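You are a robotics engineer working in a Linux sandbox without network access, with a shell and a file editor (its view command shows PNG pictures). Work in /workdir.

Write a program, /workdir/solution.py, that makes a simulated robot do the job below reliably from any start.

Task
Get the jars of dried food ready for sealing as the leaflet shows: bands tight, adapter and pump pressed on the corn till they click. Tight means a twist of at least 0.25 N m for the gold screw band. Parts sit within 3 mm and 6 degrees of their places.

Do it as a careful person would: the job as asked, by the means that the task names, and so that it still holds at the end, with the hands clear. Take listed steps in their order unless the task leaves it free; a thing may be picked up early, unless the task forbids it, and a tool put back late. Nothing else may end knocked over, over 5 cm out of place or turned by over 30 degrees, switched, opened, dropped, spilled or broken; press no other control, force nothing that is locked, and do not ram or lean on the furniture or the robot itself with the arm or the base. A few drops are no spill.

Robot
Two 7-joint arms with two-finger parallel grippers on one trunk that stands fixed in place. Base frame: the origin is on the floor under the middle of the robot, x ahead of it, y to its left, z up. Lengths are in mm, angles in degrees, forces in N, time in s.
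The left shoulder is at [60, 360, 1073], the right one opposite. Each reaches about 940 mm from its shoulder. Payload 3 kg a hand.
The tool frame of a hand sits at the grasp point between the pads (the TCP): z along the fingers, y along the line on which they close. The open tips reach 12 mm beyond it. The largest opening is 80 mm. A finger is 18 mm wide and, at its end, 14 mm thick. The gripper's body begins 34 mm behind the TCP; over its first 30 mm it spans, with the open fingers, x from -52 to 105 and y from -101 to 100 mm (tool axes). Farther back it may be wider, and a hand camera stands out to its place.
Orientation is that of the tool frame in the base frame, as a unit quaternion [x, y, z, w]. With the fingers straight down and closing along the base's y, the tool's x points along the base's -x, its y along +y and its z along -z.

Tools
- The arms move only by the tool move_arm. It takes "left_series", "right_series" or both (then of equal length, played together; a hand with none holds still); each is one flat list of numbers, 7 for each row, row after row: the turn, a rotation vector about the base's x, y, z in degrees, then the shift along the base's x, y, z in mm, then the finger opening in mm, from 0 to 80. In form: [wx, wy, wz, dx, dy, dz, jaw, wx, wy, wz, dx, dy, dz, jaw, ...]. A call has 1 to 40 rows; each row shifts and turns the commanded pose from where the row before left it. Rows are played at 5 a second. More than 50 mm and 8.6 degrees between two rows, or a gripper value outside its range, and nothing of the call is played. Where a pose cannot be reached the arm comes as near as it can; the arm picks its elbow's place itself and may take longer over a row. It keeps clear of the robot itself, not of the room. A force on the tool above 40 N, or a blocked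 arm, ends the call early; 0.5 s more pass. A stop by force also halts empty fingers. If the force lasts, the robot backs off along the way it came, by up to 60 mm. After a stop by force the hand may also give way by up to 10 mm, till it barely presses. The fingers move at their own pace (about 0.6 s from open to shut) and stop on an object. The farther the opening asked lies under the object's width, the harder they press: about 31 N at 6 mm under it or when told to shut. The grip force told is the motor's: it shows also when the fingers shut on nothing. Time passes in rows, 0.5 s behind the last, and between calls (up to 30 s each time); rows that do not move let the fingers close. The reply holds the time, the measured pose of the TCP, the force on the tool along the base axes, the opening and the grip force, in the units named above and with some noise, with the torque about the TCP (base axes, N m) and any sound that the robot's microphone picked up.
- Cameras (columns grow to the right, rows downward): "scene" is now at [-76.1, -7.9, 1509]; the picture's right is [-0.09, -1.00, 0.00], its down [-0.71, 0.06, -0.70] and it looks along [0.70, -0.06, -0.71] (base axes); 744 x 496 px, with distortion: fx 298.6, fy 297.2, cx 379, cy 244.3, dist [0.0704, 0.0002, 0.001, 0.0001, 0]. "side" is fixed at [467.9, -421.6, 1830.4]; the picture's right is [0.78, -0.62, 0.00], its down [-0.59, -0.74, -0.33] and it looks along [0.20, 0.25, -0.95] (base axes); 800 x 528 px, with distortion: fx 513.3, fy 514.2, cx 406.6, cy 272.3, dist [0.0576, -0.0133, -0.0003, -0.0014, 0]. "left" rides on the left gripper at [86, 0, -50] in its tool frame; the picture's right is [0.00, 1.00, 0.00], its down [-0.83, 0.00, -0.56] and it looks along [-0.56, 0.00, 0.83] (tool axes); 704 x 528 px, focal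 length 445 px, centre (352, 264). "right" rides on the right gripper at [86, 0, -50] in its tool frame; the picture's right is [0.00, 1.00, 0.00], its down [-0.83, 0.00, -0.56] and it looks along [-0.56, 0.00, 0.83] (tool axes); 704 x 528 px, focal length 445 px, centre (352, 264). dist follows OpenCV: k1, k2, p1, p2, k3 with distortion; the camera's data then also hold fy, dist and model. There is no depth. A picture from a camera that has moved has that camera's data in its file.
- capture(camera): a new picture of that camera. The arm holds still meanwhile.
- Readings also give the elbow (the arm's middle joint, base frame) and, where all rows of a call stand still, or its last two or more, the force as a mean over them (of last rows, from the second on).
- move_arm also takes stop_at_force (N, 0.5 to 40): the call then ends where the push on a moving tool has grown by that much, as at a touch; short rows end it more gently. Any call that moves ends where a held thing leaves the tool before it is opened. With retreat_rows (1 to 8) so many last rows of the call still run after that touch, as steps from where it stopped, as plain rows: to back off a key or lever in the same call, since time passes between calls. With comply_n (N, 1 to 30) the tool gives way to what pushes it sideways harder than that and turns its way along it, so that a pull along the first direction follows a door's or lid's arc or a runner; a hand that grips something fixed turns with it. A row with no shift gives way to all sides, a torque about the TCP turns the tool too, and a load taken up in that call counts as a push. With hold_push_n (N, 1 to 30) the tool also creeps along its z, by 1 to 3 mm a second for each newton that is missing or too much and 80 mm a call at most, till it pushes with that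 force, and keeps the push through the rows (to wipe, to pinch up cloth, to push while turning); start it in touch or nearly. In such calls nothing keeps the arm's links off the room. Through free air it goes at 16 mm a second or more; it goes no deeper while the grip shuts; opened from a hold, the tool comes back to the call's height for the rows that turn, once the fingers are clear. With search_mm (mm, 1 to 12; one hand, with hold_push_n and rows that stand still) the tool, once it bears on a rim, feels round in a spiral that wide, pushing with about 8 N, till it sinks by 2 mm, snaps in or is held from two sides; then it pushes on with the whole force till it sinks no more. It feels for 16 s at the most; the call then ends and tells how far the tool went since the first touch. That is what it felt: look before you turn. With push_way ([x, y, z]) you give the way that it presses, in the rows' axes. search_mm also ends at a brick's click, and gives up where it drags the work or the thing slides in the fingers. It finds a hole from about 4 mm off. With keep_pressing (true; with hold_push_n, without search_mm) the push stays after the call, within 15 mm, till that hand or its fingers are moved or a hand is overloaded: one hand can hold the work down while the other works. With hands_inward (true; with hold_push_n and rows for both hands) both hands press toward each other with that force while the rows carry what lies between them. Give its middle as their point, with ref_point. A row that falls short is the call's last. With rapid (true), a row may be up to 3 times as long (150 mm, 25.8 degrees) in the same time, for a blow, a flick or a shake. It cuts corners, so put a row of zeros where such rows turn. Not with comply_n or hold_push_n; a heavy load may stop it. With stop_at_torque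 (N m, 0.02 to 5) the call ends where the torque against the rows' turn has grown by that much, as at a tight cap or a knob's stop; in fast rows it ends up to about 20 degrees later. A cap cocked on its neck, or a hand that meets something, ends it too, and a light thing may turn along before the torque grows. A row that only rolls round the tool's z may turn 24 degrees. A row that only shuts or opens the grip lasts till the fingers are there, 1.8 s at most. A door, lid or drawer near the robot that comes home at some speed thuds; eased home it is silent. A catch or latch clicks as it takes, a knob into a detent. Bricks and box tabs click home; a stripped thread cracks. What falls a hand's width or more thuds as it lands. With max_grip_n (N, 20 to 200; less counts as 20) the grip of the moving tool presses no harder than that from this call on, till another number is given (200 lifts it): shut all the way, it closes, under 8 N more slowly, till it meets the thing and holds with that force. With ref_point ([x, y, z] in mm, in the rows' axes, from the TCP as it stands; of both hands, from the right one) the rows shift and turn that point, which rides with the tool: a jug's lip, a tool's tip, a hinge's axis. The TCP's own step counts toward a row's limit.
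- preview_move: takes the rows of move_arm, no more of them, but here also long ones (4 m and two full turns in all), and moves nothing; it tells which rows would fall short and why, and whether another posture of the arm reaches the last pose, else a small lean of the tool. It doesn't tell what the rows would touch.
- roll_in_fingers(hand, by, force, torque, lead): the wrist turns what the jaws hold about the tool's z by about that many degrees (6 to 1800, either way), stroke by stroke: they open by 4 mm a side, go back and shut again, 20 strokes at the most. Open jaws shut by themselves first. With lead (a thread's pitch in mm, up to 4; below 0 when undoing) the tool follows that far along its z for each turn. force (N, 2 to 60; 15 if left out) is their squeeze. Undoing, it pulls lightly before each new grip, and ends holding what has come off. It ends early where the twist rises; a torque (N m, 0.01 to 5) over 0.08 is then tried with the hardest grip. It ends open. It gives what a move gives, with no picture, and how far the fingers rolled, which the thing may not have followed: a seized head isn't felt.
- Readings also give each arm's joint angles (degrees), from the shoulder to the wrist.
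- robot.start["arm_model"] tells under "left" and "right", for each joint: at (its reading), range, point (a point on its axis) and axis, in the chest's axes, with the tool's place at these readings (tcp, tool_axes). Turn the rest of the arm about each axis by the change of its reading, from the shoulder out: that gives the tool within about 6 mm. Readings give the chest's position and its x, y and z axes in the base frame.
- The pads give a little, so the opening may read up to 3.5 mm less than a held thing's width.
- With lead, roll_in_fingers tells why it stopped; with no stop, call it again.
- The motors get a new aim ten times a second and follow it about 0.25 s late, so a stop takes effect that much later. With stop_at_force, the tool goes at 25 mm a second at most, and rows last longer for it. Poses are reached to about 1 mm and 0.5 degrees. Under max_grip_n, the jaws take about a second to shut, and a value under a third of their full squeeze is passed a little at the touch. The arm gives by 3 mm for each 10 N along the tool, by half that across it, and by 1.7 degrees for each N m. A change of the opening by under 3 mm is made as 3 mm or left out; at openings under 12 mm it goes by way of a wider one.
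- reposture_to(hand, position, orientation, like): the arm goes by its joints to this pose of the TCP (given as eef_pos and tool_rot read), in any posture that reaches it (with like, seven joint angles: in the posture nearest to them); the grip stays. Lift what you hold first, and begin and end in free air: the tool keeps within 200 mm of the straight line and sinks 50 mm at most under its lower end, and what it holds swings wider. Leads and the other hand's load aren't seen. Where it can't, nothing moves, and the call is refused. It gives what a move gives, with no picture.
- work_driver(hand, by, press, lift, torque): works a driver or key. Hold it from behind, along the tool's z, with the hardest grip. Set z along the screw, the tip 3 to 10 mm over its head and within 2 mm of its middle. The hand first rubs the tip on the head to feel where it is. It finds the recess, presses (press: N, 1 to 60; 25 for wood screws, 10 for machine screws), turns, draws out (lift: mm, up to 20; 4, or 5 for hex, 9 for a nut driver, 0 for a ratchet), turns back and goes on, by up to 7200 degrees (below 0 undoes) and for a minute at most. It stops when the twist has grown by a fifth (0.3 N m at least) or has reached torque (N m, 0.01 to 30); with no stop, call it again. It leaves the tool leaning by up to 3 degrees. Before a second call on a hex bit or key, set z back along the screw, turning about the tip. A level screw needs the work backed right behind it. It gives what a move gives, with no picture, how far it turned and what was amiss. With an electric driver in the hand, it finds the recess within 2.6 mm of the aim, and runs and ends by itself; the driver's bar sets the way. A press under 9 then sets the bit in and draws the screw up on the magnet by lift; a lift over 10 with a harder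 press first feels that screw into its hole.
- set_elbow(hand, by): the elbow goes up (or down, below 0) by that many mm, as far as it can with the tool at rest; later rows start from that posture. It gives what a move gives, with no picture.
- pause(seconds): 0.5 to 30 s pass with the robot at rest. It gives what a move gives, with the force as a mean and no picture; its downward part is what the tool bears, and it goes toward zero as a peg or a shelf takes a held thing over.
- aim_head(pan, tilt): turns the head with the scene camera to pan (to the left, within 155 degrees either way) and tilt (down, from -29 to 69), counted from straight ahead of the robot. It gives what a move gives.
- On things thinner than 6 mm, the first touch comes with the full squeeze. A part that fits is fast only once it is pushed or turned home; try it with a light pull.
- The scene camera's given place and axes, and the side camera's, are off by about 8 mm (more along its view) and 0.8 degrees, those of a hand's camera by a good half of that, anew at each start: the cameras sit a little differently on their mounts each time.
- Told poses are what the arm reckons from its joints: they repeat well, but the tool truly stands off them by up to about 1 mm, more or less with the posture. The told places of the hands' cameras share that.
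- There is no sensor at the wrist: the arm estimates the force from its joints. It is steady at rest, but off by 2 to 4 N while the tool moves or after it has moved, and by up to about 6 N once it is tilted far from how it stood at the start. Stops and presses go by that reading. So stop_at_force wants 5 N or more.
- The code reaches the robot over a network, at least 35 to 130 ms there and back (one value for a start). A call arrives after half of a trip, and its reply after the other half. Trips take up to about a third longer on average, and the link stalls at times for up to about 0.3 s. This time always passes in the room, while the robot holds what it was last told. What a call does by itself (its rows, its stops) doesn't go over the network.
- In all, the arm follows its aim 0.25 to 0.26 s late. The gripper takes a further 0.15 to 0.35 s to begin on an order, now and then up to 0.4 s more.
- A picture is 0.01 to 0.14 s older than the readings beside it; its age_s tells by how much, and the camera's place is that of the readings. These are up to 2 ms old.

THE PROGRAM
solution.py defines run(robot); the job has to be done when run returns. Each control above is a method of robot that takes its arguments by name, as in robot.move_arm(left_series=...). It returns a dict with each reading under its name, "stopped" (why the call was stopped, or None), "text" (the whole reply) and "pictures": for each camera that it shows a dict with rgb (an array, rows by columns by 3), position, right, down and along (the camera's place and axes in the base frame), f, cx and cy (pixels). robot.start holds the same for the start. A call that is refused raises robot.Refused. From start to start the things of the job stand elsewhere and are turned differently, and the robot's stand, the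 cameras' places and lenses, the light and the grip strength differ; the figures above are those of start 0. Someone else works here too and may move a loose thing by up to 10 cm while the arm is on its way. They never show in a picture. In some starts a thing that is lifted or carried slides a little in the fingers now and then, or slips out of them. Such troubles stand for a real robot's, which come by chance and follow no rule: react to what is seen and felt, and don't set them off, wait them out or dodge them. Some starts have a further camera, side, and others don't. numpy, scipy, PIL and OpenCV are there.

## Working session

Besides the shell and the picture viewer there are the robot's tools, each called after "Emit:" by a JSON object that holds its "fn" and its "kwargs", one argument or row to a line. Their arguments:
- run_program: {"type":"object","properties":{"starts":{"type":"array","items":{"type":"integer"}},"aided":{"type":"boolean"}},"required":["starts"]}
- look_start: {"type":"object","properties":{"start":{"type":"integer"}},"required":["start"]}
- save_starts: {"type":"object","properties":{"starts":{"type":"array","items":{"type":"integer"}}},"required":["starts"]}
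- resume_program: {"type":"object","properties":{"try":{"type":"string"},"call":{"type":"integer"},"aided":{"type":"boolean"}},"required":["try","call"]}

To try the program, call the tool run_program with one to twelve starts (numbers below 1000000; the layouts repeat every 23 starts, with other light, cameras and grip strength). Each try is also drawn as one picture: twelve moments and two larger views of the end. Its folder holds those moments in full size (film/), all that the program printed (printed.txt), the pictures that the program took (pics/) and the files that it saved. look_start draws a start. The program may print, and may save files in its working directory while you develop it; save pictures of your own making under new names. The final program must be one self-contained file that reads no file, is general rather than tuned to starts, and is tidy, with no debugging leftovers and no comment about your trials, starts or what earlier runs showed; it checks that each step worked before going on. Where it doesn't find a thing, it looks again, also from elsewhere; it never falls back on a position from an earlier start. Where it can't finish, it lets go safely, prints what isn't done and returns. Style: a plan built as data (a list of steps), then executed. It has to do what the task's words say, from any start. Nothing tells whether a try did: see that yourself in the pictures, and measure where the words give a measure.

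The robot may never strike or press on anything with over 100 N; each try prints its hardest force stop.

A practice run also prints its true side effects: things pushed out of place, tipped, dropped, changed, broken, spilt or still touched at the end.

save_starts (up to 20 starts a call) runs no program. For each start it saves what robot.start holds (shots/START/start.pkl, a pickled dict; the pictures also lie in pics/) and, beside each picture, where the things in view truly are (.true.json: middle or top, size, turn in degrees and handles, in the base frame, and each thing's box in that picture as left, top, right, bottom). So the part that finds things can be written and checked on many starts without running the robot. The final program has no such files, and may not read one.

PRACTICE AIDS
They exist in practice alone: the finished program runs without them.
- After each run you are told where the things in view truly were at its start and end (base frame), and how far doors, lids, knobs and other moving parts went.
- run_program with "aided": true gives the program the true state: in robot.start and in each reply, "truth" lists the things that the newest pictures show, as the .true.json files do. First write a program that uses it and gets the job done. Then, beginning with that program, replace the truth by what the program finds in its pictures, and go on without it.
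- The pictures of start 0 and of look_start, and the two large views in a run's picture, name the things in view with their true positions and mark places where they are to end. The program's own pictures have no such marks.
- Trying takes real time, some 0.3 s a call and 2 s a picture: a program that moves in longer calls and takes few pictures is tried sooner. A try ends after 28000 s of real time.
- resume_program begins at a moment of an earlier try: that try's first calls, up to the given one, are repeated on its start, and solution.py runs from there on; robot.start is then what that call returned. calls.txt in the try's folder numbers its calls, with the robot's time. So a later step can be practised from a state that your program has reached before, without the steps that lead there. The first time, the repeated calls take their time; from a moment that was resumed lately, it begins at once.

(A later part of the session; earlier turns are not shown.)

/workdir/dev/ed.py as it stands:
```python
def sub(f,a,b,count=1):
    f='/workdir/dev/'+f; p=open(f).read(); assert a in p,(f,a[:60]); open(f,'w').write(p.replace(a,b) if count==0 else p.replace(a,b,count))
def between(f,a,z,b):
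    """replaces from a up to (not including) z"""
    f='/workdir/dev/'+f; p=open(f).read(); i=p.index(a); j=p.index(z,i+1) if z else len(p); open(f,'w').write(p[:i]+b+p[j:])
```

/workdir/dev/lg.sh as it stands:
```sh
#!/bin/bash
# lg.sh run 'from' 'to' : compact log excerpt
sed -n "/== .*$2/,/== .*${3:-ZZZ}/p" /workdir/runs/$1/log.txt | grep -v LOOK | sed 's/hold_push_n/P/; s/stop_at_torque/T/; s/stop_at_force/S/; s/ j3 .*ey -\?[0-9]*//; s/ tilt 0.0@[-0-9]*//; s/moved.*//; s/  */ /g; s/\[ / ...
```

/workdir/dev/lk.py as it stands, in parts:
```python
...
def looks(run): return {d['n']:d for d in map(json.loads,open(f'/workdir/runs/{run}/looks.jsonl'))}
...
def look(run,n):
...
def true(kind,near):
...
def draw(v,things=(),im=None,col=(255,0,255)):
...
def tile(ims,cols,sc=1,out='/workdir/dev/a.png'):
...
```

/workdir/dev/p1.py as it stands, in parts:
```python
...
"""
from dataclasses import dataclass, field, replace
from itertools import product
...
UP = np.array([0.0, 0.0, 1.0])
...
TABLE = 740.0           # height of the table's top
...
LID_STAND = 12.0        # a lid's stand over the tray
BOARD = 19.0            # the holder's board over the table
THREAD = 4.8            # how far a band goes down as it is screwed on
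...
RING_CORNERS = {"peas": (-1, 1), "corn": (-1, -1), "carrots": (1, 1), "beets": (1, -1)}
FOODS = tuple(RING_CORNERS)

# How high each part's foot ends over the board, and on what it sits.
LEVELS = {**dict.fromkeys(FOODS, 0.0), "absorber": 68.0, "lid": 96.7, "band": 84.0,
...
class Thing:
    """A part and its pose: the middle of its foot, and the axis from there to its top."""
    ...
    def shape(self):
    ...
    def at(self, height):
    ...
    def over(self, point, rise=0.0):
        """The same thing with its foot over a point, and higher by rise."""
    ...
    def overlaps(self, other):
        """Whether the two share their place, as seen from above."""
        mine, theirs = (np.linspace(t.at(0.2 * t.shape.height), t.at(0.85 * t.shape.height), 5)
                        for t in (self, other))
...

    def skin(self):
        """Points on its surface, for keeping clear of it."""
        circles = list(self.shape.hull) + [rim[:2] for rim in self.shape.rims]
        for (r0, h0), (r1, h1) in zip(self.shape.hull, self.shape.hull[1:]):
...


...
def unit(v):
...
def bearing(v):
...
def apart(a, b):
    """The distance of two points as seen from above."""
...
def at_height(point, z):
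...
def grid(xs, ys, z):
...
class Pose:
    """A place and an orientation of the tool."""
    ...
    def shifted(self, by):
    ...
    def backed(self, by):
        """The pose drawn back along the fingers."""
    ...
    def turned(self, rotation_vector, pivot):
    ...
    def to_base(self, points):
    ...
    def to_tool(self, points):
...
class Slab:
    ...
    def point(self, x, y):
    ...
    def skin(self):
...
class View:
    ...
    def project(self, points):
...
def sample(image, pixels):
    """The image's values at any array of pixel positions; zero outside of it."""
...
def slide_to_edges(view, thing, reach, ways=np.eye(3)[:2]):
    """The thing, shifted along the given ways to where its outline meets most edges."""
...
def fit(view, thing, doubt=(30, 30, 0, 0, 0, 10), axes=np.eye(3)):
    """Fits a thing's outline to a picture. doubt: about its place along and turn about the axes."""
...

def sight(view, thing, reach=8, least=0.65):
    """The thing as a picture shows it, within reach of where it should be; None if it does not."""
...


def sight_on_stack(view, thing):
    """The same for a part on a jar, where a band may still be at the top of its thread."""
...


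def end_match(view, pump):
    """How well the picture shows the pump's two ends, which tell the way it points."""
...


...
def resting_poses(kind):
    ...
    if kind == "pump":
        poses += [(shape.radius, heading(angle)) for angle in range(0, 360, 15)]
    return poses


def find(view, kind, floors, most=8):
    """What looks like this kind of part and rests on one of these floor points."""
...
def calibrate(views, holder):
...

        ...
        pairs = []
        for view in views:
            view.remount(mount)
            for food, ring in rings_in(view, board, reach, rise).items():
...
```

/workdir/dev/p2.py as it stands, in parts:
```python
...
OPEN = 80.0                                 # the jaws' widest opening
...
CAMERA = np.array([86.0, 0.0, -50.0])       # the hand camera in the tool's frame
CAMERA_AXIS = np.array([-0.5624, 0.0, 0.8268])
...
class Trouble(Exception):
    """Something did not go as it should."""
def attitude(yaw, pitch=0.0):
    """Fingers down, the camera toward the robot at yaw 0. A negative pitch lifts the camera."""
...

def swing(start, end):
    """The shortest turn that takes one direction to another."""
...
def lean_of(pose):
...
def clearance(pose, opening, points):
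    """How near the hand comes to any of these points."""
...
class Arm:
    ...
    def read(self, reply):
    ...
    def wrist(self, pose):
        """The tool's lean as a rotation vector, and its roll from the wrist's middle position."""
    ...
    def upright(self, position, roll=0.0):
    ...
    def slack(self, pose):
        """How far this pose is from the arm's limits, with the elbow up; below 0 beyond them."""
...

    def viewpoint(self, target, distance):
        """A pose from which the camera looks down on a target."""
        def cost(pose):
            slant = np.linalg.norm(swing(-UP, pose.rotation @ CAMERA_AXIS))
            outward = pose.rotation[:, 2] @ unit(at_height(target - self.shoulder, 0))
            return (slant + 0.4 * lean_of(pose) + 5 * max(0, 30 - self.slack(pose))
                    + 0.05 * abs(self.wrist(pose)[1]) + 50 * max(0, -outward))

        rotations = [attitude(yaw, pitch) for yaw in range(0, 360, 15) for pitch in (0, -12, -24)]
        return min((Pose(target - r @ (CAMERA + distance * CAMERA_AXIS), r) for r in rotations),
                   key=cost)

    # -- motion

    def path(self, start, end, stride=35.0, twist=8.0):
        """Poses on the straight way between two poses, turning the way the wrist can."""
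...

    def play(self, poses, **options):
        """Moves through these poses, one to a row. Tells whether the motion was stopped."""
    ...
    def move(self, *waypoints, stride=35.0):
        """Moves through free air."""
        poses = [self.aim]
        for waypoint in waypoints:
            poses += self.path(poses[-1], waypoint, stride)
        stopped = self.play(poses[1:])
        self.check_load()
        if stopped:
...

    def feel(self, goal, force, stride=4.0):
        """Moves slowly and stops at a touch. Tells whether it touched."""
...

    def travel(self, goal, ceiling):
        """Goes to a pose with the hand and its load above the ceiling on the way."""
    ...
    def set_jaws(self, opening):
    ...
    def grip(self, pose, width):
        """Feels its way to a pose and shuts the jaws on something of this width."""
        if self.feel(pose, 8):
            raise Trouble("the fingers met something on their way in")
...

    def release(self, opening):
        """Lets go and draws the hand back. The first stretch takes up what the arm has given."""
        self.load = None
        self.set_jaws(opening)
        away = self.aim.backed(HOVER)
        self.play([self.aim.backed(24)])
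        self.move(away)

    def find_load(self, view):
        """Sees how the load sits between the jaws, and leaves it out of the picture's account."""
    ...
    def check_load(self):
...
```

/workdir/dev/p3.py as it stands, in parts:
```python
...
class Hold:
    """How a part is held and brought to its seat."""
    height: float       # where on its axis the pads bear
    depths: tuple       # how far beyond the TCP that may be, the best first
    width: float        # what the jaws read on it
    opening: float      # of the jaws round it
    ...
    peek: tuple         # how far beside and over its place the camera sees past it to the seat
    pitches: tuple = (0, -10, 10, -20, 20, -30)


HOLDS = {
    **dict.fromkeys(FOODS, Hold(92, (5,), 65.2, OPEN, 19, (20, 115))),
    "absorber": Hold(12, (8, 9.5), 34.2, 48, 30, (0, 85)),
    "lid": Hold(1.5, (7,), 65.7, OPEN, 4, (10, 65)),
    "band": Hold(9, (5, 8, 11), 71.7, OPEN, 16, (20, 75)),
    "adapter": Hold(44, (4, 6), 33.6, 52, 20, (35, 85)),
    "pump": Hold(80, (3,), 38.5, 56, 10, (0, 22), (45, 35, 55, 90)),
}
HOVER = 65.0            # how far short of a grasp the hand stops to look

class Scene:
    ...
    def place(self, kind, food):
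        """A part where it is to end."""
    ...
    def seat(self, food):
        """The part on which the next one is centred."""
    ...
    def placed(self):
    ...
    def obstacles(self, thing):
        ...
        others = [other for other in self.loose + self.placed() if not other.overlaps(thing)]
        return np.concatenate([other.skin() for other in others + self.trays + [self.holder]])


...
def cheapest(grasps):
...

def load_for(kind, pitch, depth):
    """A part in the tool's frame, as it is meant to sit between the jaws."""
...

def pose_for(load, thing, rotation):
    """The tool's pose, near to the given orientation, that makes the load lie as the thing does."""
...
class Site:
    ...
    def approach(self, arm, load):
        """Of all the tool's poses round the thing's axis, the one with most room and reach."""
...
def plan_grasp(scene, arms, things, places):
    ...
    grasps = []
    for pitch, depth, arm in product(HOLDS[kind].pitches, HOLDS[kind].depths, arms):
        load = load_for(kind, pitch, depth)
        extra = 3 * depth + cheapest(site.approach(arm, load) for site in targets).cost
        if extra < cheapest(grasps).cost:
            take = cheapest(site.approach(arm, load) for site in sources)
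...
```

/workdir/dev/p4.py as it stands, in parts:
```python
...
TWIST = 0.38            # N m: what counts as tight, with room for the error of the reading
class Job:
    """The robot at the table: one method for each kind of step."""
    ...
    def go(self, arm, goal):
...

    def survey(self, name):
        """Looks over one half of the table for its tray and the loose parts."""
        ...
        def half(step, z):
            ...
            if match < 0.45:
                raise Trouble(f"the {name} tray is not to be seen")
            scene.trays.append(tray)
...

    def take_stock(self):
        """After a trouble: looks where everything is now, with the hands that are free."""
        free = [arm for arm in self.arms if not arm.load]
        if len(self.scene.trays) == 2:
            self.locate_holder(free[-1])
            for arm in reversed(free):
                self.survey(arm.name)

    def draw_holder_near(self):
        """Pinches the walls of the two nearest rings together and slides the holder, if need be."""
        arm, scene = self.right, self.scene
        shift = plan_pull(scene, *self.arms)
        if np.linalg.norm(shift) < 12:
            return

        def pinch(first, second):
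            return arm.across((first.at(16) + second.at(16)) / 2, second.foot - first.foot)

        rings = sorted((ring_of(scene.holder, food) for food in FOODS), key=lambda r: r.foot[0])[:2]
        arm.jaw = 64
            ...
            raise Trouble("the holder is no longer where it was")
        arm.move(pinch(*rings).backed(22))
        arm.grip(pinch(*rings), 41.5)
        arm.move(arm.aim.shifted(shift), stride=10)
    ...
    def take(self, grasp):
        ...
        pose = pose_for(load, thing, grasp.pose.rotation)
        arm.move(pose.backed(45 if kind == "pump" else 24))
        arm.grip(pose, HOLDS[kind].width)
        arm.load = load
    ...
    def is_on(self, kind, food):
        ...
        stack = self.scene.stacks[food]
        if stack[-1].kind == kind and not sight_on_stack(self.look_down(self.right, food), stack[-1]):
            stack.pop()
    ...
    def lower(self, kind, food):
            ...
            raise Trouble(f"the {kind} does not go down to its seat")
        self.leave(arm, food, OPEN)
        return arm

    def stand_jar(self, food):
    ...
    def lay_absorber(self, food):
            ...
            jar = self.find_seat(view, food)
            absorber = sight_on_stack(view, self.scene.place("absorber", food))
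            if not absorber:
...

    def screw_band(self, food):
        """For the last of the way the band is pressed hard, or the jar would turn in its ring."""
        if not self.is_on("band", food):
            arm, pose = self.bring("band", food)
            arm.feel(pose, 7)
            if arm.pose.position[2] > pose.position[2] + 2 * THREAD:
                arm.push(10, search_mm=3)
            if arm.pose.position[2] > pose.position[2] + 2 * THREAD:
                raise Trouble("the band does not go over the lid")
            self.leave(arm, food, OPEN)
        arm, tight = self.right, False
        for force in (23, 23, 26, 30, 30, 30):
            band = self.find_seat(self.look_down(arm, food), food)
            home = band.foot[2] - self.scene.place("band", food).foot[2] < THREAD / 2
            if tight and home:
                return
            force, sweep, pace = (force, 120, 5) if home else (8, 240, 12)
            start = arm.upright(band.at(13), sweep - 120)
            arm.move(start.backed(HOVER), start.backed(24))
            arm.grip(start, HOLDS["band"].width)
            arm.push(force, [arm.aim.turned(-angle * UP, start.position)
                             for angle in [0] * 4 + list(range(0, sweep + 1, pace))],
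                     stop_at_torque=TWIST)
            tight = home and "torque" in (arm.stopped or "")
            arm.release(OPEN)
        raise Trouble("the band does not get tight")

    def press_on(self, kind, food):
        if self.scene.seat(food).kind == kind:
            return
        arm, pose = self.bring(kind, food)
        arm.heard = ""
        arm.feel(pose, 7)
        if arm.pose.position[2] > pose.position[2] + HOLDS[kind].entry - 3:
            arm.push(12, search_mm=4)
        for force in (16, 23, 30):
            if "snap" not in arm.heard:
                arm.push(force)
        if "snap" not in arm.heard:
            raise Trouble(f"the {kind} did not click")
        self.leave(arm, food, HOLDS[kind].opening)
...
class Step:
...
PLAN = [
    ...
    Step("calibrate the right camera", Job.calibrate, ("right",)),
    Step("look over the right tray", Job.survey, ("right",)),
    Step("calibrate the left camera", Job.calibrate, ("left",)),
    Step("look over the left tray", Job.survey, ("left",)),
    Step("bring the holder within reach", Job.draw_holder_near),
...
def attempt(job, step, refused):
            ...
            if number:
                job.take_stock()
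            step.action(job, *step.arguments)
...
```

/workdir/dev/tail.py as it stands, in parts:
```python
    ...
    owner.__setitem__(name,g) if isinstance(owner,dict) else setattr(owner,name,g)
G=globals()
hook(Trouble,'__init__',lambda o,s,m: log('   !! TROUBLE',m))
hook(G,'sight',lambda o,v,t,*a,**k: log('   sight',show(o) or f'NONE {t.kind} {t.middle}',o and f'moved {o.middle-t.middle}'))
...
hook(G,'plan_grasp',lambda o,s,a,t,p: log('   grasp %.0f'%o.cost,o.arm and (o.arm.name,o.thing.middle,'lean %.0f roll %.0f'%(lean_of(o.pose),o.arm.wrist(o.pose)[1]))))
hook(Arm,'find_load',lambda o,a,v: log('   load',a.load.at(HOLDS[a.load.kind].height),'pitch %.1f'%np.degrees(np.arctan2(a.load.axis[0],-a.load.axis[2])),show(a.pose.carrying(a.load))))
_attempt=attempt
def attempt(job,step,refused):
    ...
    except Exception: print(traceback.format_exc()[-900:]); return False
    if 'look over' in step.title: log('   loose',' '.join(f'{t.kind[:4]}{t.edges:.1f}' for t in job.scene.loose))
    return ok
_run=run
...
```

View /workdir/dev/a.png

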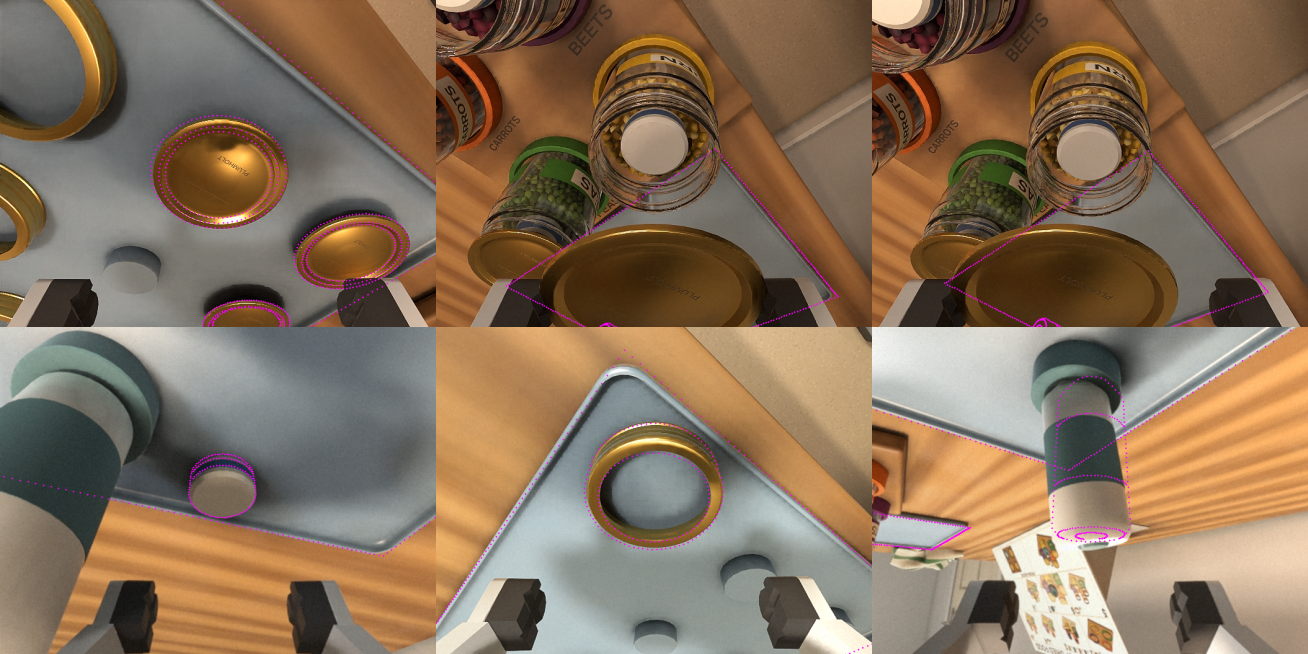

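```bash
cd /workdir/dev
for x in "5 265" "5 294" "5 347" "7 340"; do set -- $x; grep -B7 "#$2 LOOK" ../runs/020_start$1/log.txt | grep -E 'hold|stop_at' | sed 's/hold_push_n/P/; s/stop_at_torque/T/; s/stop_at_force/S/; s/ j3 .*ey -\?[0-9]*//'| cut -c1-110; echo; done; ./lg.sh 020_start7 adapter pump | grep -E 'P=|S=7'; grep -c search_mm ../runs/020_start[57]/log.txt ../runs/016_start0/log.txt; cat > t.py <<'E'
exec(open('lk.py').read())
ims=[]
for R,n,s in (('020_start5',304,1),('020_start5',18,1),('020_start7',20,-1),('020_start22',215,-1)):
    ns=list(looks(R)); n=min(ns,key=lambda m:abs(m-n)); job,a,v=look(R,n)
    c=np.array([[[x,s*a.width/2,z] for x in np.arange(-14,14,.1)] for z in np.arange(-16,16,.1)]); im=sample(v.rgb,v.project(a.pose.to_base(c)))[...,::-1]
    im=(255*(im/255.)**.5).astype(np.uint8).copy()
    for z in (-10,-5,0,5,10): cv2.putText(im,'-'+str(z),(0,164+z*10),0,.4,(255,0,255))
    ims.append(im)
tile(ims,4,1)
job,a,v=look('020_start7',417); t=Thing('pump',np.array([854.2,254.1,744.4])); t=slide_to_edges(v,t,10,np.eye(3)[2:]); print(show(fit(v,t,(3,3,5,2,2,0))))
E
python t.py
```

```text
 #259 450s r move7 S=8 [602.5  86.9 857.5] F [1 1 1] Tz -0.04 w 80.0 
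 #261 457s r move25 P=8 T=0.38 [601.9  85.7 854.5] F [-3 -4  6] Tz 0.02 w 71.8 

 #288 503s r move7 S=8 [717.9  73.6 858.1] F [ 1 -2  1] Tz -0.03 w 80.0 
 #290 510s r move25 P=8 T=0.38 [716.4  72.1 854.9] F [-4 -3  6] Tz -0.10 w 72.2 

 #341 604s r move7 S=8 [705.7 -42.7 857.5] F [ 1 -1  1] Tz 0.05 w 80.0 
 #343 612s r move29 P=23 T=0.38 [704.2 -45.1 855. ] F [-13  -6  26] Tz -0.20 w 72.2 

 #336 638s r move6 S=7 [747.1 -68.8 864.7] F [0 1 0] Tz -0.34 w 71.8 row 6 (right): TOUCH as was asked; the co

 #365 694s r move7 S=7 [634.1 -81.5 896.1] F [-2 2 -2] Tz -0.30 w 32.7 row 6 (right): TOUCH as was asked; the command
 #366 696s r move8 P=16 [634.7 -81.2 892.3] F [-7 -2 15] Tz -0.18 w 32.7 
 #367 699s r move8 P=23 [634.6 -81.3 887.1] F [-9 -3 22] Tz -0.26 w 32.7 heard: snap
../runs/020_start5/log.txt:1
../runs/020_start7/log.txt:1
../runs/016_start0/log.txt:2
pump [854.7 254.9 799.6] tilt 0.5@61 e0.30 c0.90 
```

View /workdir/dev/a.png

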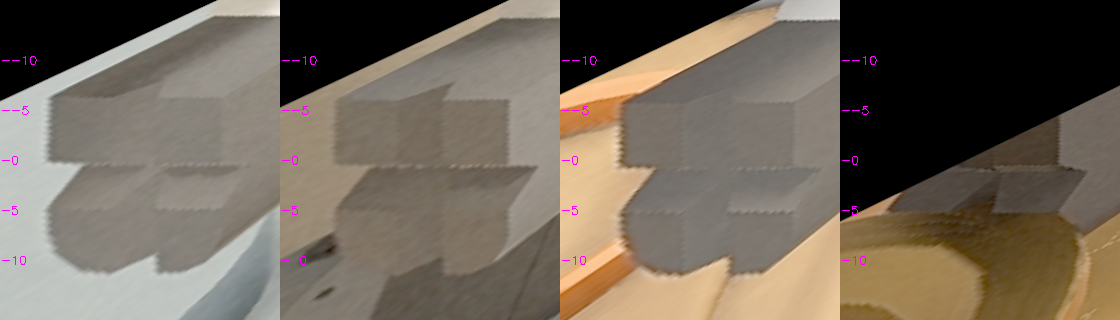

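```bash
cd /workdir/dev; cat > t.py <<'E'
exec(open('lk.py').read())
ims=[]; R='020_start7'; ns=list(looks(R)); print(ns[16:24])
for n in [417]+ns[17:21]:
    job,a,v=look(R,n); t=Thing('pump',np.array([854.2,254.1,744.4]))
    c=[fit(v,t.over(t.foot,z),(2,2,2,1,1,0)) for z in range(-2,14,2)]; b=max(c,key=lambda t:t.edges); print(n,show(b),[show(x) for x in find(v,'pump',grid(np.arange(800,920,5),np.arange(200,300,5),744.4).reshape(-1,3))][:1])
    p=v.project(b.middle).astype(int); h=190 if n==417 else 95; im=np.pad(draw(v,[b]),((200,200),(200,200),(0,0)))[p[1]+200-h:p[1]+200+h,p[0]+200-h:p[0]+200+h]; ims.append(cv2.resize(im,(380,380)))
tile(ims[:3],3,1)
for R in ('020_start5','020_start7'):
  for n,d in looks(R).items():
    for q in d['truth']:
        if 'band' in q['name'] and q['centre'][2]==856 and apart(q['centre'],d['pose'][0])<20:
            job,a,v=look(R,n); t=true('band',np.array(q['centre'])); g=slide_to_edges(v,t,12); print(n,show(fit(v,g))[-36:],'|',show(fit(v,g,(30,30,5,5,5,10)))[-36:])
E
python t.py
```

```text
[37, 39, 41, 43, 45, 48, 57, 60]
417 pump [854.2 256.4 799.7] tilt 0.5@148 e0.36 c0.88  []
39 pump [854.  254.3 792.3] tilt 0.0@-59 e0.05 c0.00  []
41 pump [854.7 253.9 805.4] tilt 1.4@-73 e1.30 c0.00  []
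43 pump [854.3 257.2 804.2] tilt 0.4@-99 e1.22 c0.31  []
45 pump [854.9 253.6 795.3] tilt 0.1@53 e0.45 c0.19  []
257 @61 e0.84 c0.11 err [ 0.6 -0.2 -0. ] | 105 e0.90 c0.11 err [ 1.5  0.2 -1.1]
286 @86 e0.78 c0.11 err [-0.5  0.1 -0. ] | 105 e0.84 c0.11 err [ 0.3  0.4 -0.9]
339 @64 e0.83 c0.11 err [ 0.4  0.4 -0. ] | 107 e0.83 c0.11 err [ 1.   0.7 -0.7]
282 @54 e0.87 c0.11 err [-0.3  1.3 -0. ] | 144 e0.89 c0.11 err [-0.1  1.6 -0.4]
311 -80 e0.82 c0.11 err [ 0.5  1.4 -0. ] | 113 e0.88 c0.11 err [ 0.5  2.  -0.2]
340 0@-116 e0.87 c0.11 err [1.2 2.3 0. ] | 0.1@-5 e0.89 c0.11 err [1.1 2.1 0.2]
```

View /workdir/dev/a.png

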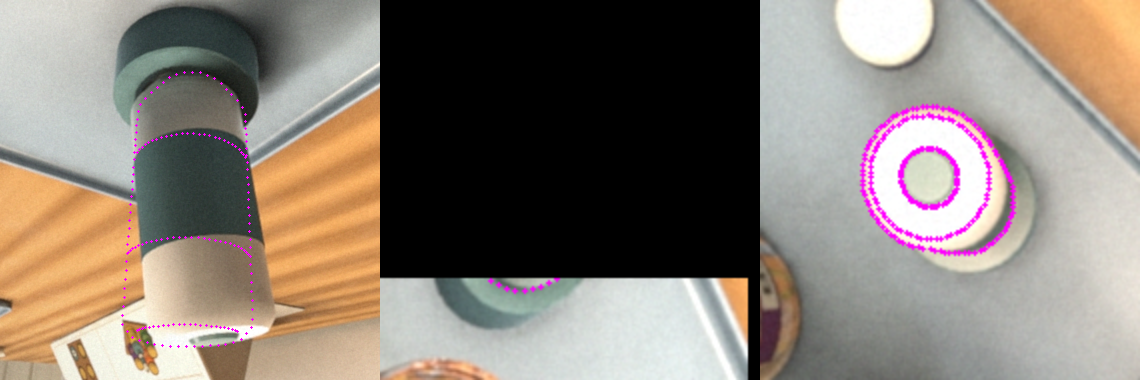

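```bash
cd /workdir/dev; python - <<'E'
from ed import *
# vision
between('p1.py','def sight_on_stack','def end_match(','')
between('p1.py','def sight(view','def end_match(','''def sight(view, thing, reach=10):
    """The thing as a picture shows it, within reach of where it should be; None if it does not."""
    guess = slide_to_edges(view, thing, reach)
    level, askew = fit(view, guess), fit(view, guess, (30, 30, 5, 5, 5, 10))
    best = askew if askew.edges > level.edges + 0.15 else level
    if thing.kind in ("lid", "absorber") and best.edges + best.colour < 1.05:
        return None
    return best if best.edges > 0.62 else None


''')
sub('p1.py','''        poses += [(shape.radius, heading''','''        poses += [(shape.height / 2 + PUMP_STAND, UP)]
        poses += [(shape.radius, heading''')
sub('p1.py','BOARD = 19.0','PUMP_STAND = 11.0       # the nozzle of the pump in its stand, over the tray\nBOARD = 19.0')
sub('p1.py','''        """Whether the two share their place, as seen from above."""
''','''        """Whether the two claim the same place, as seen from above."""
        if {self.kind, other.kind} == {"pump", "stand"}:
            return False
''')
sub('p1.py','''    def skin(self):
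        corners = [self.point(x * self.half[0], y * self.half[1])
''','''    def skin(self, inset=0.0):
        corners = [self.point(x * (self.half[0] - inset), y * (self.half[1] - inset))
''')
# motion
between('p2.py','    def feel(self','    def travel(','''    def feel(self, force, *waypoints):
        """Moves slowly and stops at a touch. Tells whether it touched."""
        touched = self.play(self.route(waypoints, 4.5), stop_at_force=force)
        self.check_load()
        return touched

    def push(self, force, poses=None, **options):
        """Presses down, at rest or on the way through these poses, and then eases off.

        Under such a load the arm gives upward and outward, so the rows draw it inward.
        Returns why it was stopped, if it was.
        """
        give = force * (0.6 * UP + 0.11 * unit(at_height(self.aim.position - self.shoulder, 0)))
        poses = [pose.shifted(-at_height(give, 0) * min(1, (row + 1) / 3) * ("search_mm" not in options))
                 for row, pose in enumerate(poses or [self.aim] * 8)]
        if self.play(poses, hold_push_n=force, push_way=[0, 0, -1], **options):
            return self.stopped
        self.play(self.path(self.aim, self.aim.shifted(0.85 * give), 3))
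        return ""

''')
sub('p2.py','''        poses = [self.aim]
        for waypoint in waypoints:
            poses += self.path(poses[-1], waypoint, stride)
        stopped = self.play(poses[1:])
''','''        stopped = self.play(self.route(waypoints, stride))
''')
sub('p2.py','''    def play(self''','''    def route(self, waypoints, stride):
        legs = zip((self.aim, *waypoints), waypoints)
        return [pose for start, end in legs for pose in self.path(start, end, stride)]

    def play(self''')
sub('p2.py','''        if self.feel(pose, 8):''','''        if self.feel(8, pose.backed(-0.8 * pose.to_tool(self.aim.position)[2]), pose):''')
between('p2.py','    def release(self','    def find_load','''    def release(self, opening):
        """Lets go and draws the hand back."""
        self.load = None
        self.set_jaws(opening)
        self.move(self.aim.backed(HOVER), stride=20)

''')
between('p2.py','    def viewpoint(self','    # -- motion','''    def viewpoint(self, target, distance):
        """A pose from which the camera looks down on a target."""
        def cost(pose):
            slant = np.linalg.norm(swing(-UP, pose.rotation @ CAMERA_AXIS))
            outward = pose.rotation[:, 2] @ unit(at_height(target - self.shoulder, 0))
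            return (slant + 0.4 * lean_of(pose) + 5 * max(0, 30 - self.slack(pose))
                    + 0.05 * abs(self.wrist(pose)[1]) + 50 * max(0, -outward))

        return min((watching(target, distance, attitude(yaw, pitch))
                    for yaw in range(0, 360, 15) for pitch in (0, -12, -24)), key=cost)

''')
sub('p2.py','def swing(start','''def watching(target, distance, rotation):
    """The pose of this orientation in which the camera looks at a target."""
    return Pose(target - rotation @ (CAMERA + distance * CAMERA_AXIS), rotation)


def swing(start''')
# planning
between('p3.py','    height: float       # where on its axis','    width: float','''    grips: tuple        # where on its axis the pads bear, and how far beyond the TCP: best first
''')
between('p3.py','    pitches: tuple = (0','HOVER =','''    pitches: tuple = (0, -10, 10, -20, 20, -30)


HOLDS = {
    **dict.fromkeys(FOODS, Hold(((92, 5),), 65.2, OPEN, 19, (20, 115))),
    "absorber": Hold(((12, 8), (12, 9.5)), 34.2, 46, 30, (0, 85)),
    "lid": Hold(((1.5, 7),), 65.7, OPEN, 4, (10, 65)),
    "band": Hold(((9, 5), (11, 6), (13, 7)), 71.7, OPEN, 16, (20, 75)),
    "adapter": Hold(((44, 4),), 33.2, 52, 20, (35, 85)),
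    "pump": Hold(((80, 3), (88, 3), (60, 3), (30, 3)), 38.5, 49, 10, (0, 22), (45, 35, 55, 90)),
}
''')
sub('p3.py','''        return np.concatenate([other.skin() for other in others + self.trays + [self.holder]])''',
'''        return np.concatenate([other.skin() for other in others + self.trays + [self.holder]]
                              + [tray.skin(7) for tray in self.trays])''')
between('p3.py','def load_for','def pose_for','''def load_for(kind, pitch, height, depth):
    """A part in the tool's frame, as it is meant to sit between the jaws."""
    axis = UP @ attitude(0, pitch)
    return Thing(kind, depth * UP - height * axis, axis)


''')
between('p3.py','    for pitch, depth, arm in product','        if extra <','''    for pitch, (rank, grip), arm in product(HOLDS[kind].pitches, enumerate(HOLDS[kind].grips), arms):
        load = load_for(kind, pitch, *grip)
        if clearance(Pose(np.zeros(3), np.eye(3)), OPEN, load.skin()) < 2:
            continue
        extra = 8 * rank + cheapest(site.approach(arm, load) for site in targets).cost
''')
# job
between('p4.py','    def survey(self','        for view in views:\n            view.hide','''    def survey(self, arm, thorough):
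        """Looks over an arm's half of the table for its tray and the loose parts."""
        scene = self.scene
        middle = scene.holder.middle[1]

        def spot(x, y):
            return np.array([x, middle + arm.side * y, TABLE])

        ahead = bearing(spot(730, 290) - arm.shoulder)
        poses = [watching(spot(730, 290), 400, attitude(ahead + yaw * arm.side, -10))
                 for yaw in (95, 0, -95)]
        spots = [(610, 290)] + thorough * [(600, 100), (820, 100), (820, 360), (600, 400)]
        views = []
        for pose in poses + [arm.viewpoint(spot(x, y), 380) for x, y in spots]:
            self.go(arm, pose)
            views.append(arm.look())
''')
sub('p4.py','the {name} tray','the {arm.name} tray')
between('p4.py','    def take_stock','    def draw_holder_near','''    def take_stock(self):
        """Looks for the loose parts with the hands that are free; harder if some are missing."""
        for thorough in (False, True):
            for arm in self.arms:
                if not arm.load:
                    self.survey(arm, thorough)
            known = self.scene.loose + self.scene.placed() + [a.load for a in self.arms if a.load]
            missing = PARTS - Counter(thing.kind for thing in known)
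            if not missing:
                return
        print("Not to be seen: " + ", ".join(missing.elements()))

    def recover(self):
        """After a trouble: finds out where everything is now."""
        if len(self.scene.trays) == 2:
            self.locate_holder(self.left if self.right.load else self.right)
            self.take_stock()

''')
sub('p4.py','job.take_stock()','job.recover()')
sub('p4.py','''        arm.move(pinch(*rings).backed(22))
''','')
sub('p4.py','''        arm.move(pose.backed(45 if kind == "pump" else 24))
''','')
sub('p4.py','''    Step("look over the right tray", Job.survey, ("right",)),
''','')
sub('p4.py','Step("look over the left tray", Job.survey, ("left",))','Step("look over the trays", Job.take_stock)')
sub('p1.py','from dataclasses','from collections import Counter\nfrom dataclasses')
sub('p1.py','''FOODS = tuple(RING_CORNERS)
''','''FOODS = tuple(RING_CORNERS)
PARTS = Counter(FOODS, absorber=4, lid=4, band=3, adapter=1, pump=1)
''')
import re
p=open('p4.py').read()
p=re.sub(r'arm\.feel\((.*), (\d)\)\n',r'arm.feel(\2, \1)\n',p)
p=p.replace('sight_on_stack(view, self.scene.place("absorber", food))','sight(view, self.scene.place("absorber", food), 13)').replace('sight_on_stack(self.look_down(self.right, food), stack[-1])','sight(self.look_down(self.right, food), stack[-1], 13)').replace('sight_on_stack','sight')
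open('p4.py','w').write(p)
sub('p4.py','''        self.leave(arm, food, OPEN)
        return arm
''','''        if kind == "lid":       # its thin edge may cling to a pad: the jar's rim strips it off
            arm.set_jaws(arm.width + 6)
            arm.feel(12, pose.shifted(-6 * UP))
        self.leave(arm, food, OPEN)
        return arm
''')
between('p4.py','    def screw_band','    def press_on','''    def screw_band(self, food):
        """For the last of the way the band is pressed hard, or the jar would turn in its ring."""
        scene = self.scene
        if not self.is_on("band", food):
            arm, pose = self.bring("band", food)
            arm.feel(7, pose)
            if arm.pose.position[2] > pose.position[2] + 2 * THREAD:
                arm.push(10, search_mm=3)
            if arm.pose.position[2] > pose.position[2] + 2 * THREAD:
                raise Trouble("the band does not go over the lid")
            self.leave(arm, food, OPEN)
            scene.seat(food).foot[2] += THREAD
        self.twist(food, 8, 240)
        scene.stacks[food][-1] = scene.place("band", food)
        if not any(self.twist(food, force, 100) for force in (23, 26, 30)):
            raise Trouble("the band does not get tight")
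        arm = self.right
        top = arm.upright(scene.seat(food).at(29))
        arm.set_jaws(56)
        arm.feel(5, top.backed(-3))
        proud = arm.pose.position[2] - top.position[2]
        arm.move(top.backed(HOVER))
        if proud > THREAD / 2:
            self.twist(food, 8, -100)
            raise Trouble("the band jammed before it was home")

    def twist(self, food, force, angle):
        """Presses a band down and turns it clockwise. Tells whether it got tight."""
        arm, band = self.right, self.scene.seat(food)
        seen = sight(self.look_down(arm, food), band)
        if not seen or apart(seen.foot, band.foot) > 4:
            raise Trouble("the band is not where it should be")
        start = arm.upright(band.at(13), angle - 120 * np.sign(angle))
        arm.jaw = OPEN
        arm.move(start.backed(HOVER))
        arm.grip(start, HOLDS["band"].width)
        strokes = [start.turned(-share * angle * UP, start.position)
                   for share in np.linspace(-0.2, 1, 25).clip(0)]
        tight = "torque" in arm.push(force, strokes, stop_at_torque=TWIST)
        arm.release(OPEN)
        return tight

''')
sub('tail.py','a.load.at(HOLDS[a.load.kind].height)','a.load.at(HOLDS[a.load.kind].grips[0][0])')
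sub('tail.py',"    if 'look over' in step.title: log('   loose',' '.join(f'{t.kind[:4]}{t.edges:.1f}' for t in job.scene.loose))\n","")
sub('tail.py',"G=globals()","G=globals()\nhook(Job,'survey',lambda o,j,a,t: log('   survey',a.name,t,' '.join(f'{t.kind[:4]}{t.edges:.1f}'+(f'{t.middle}@{bearing(t.axis):.0f}' if t.kind=='pump' else '') for t in j.scene.loose if (t.middle[1]-j.scene.holder.middle[1])*a.side>0)))")
E
cat > x3.py <<'E'
def exp(job):
    arm=job.right; arm.jaw=0; p=arm.aim.shifted(-2*UP)
    arm.set_jaws(arm.width+6); arm.look(); log([q['centre'] for q in SPY.truth if 'lid' in q['name']]); arm.feel(12,p.shifted(-6*UP)); arm.release(OPEN); arm.look(); log([q['centre'] for q in SPY.truth if 'lid' in q['name']])
PLAN[:]=[Step(RESUME['title'],exp)]
E
python mk.py 020_start22 'lid on the corn' --extra x3.py; grep -n 'arm.feel' p4.py | head -3
```

```text
resume at call 202 lay a lid on the corn
203:        arm.feel(6, plan.pose.shifted(-2 * UP))
259:        arm.feel(7, pose.shifted(-3 * UP))
264:            arm.feel(12, pose.shifted(-6 * UP))
```

Emit:
{"fn": "resume_program", "kwargs": {
  "try": "020_start22",
  "call": 211,
  "aided": true
}}

```text
start 22: the program ran to its end; ended at 412 s after 6 calls; force stops 0; side effects: sealing lid1 is still touched; picture: runs/021_start22/film.png
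truly, at the start (base frame, mm): jar holder middle [821.0, -160.0, 758.0], turned -176.0 degrees; jar of dried corn middle [641.0, 35.0, 793.0], turned -90.0 degrees; oxygen absorber middle [645.0, 223.0, 752.0], turned 82.0 degrees; gold jar lid middle [621.0, -374.0, 758.0], turned -86.0 degrees; jar of dried peas middle [641.0, 135.0, 793.0], turned -90.0 degrees; oxygen absorber middle [700.0, 240.0, 752.0], turned -90.0 degrees; gold jar lid middle [628.0, -473.0, 758.0], turned -86.0 degrees; jar of dried carrots middle [745.0, 35.0, 793.0], turned -90.0 degrees; oxygen absorber middle [759.0, 253.0, 752.0], turned -10.0 degrees; gold jar lid middle [724.0, -366.0, 758.0], turned -86.0 degrees; jar of dried beets middle [745.0, 135.0, 793.0], turned -90.0 degrees; oxygen absorber middle [873.0, 252.0, 752.0], turned 110.0 degrees; gold jar lid middle [732.0, -465.0, 758.0], turned -86.0 degrees; gold screw band middle [636.0, -573.0, 753.0], turned -86.0 degrees; gold screw band middle [740.0, -565.0, 753.0], turned -86.0 degrees; gold screw band middle [860.0, -511.0, 753.0], turned -137.0 degrees
truly, at the end (base frame, mm): jar holder middle [647.0, -148.0, 758.0], turned -176.0 degrees; jar of dried corn middle [586.0, -98.0, 808.0], turned -80.0 degrees; oxygen absorber middle [701.0, -90.0, 835.0], turned 38.0 degrees; gold jar lid middle [621.0, -374.0, 758.0], turned -86.0 degrees; jar of dried peas middle [700.0, -90.0, 808.0], turned -120.0 degrees; oxygen absorber middle [588.0, -100.0, 835.0], turned 0.0 degrees; gold jar lid middle [591.0, -102.0, 919.0], turned -76.0 degrees; jar of dried carrots middle [709.0, -205.0, 808.0], turned -140.0 degrees; oxygen absorber middle [709.0, -206.0, 835.0], turned -150.0 degrees; gold jar lid middle [724.0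, -366.0, 758.0], turned -86.0 degrees; jar of dried beets middle [595.0, -212.0, 808.0], turned -160.0 degrees; oxygen absorber middle [595.0, -212.0, 835.0], turned 110.0 degrees; gold jar lid middle [701.0, -90.0, 857.0], turned -85.0 degrees; gold screw band middle [636.0, -573.0, 753.0], turned -86.0 degrees; gold screw band middle [740.0, -565.0, 753.0], turned -86.0 degrees; gold screw band middle [860.0, -511.0, 753.0], turned -137.0 degrees
```

```bash
cd /workdir; ls; ls dev; ls runs
```

```text
dev
pics
runs
shots
solution.py
start0
a.png
b.png
base0.py
base1.py
det.pkl
ds.py
ed.py
leaf.png
lg.sh
lk.py
m2.py
mk.py
mont.py
p1.py
p2.py
p3.py
p4.py
side0.png
side12.png
side18.png
side6.png
t.py
t1.py
t10.py
t11.py
t12.py
t13.py
t14.py
t15.py
t16.py
t17.py
t18.py
t2.py
t3.py
t4.py
t5.py
t6.py
t7.py
t8.py
t9.py
tail.py
tile.py
tr.py
u.py
v0.py
x1.py
x2.py
x3.py
003_start0
004_start0
005_start0
006_start0
007_start0
008_start0
009_start0
010_start0
011_start1
011_start10
011_start13
011_start16
011_start19
011_start20
011_start22
011_start5
011_start7
011_start9
012_start9
013_start9
014_start0
015_start0
016_start0
017_start0
018_start5
019_start5
020_start22
020_start5
020_start7
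021_start22
```

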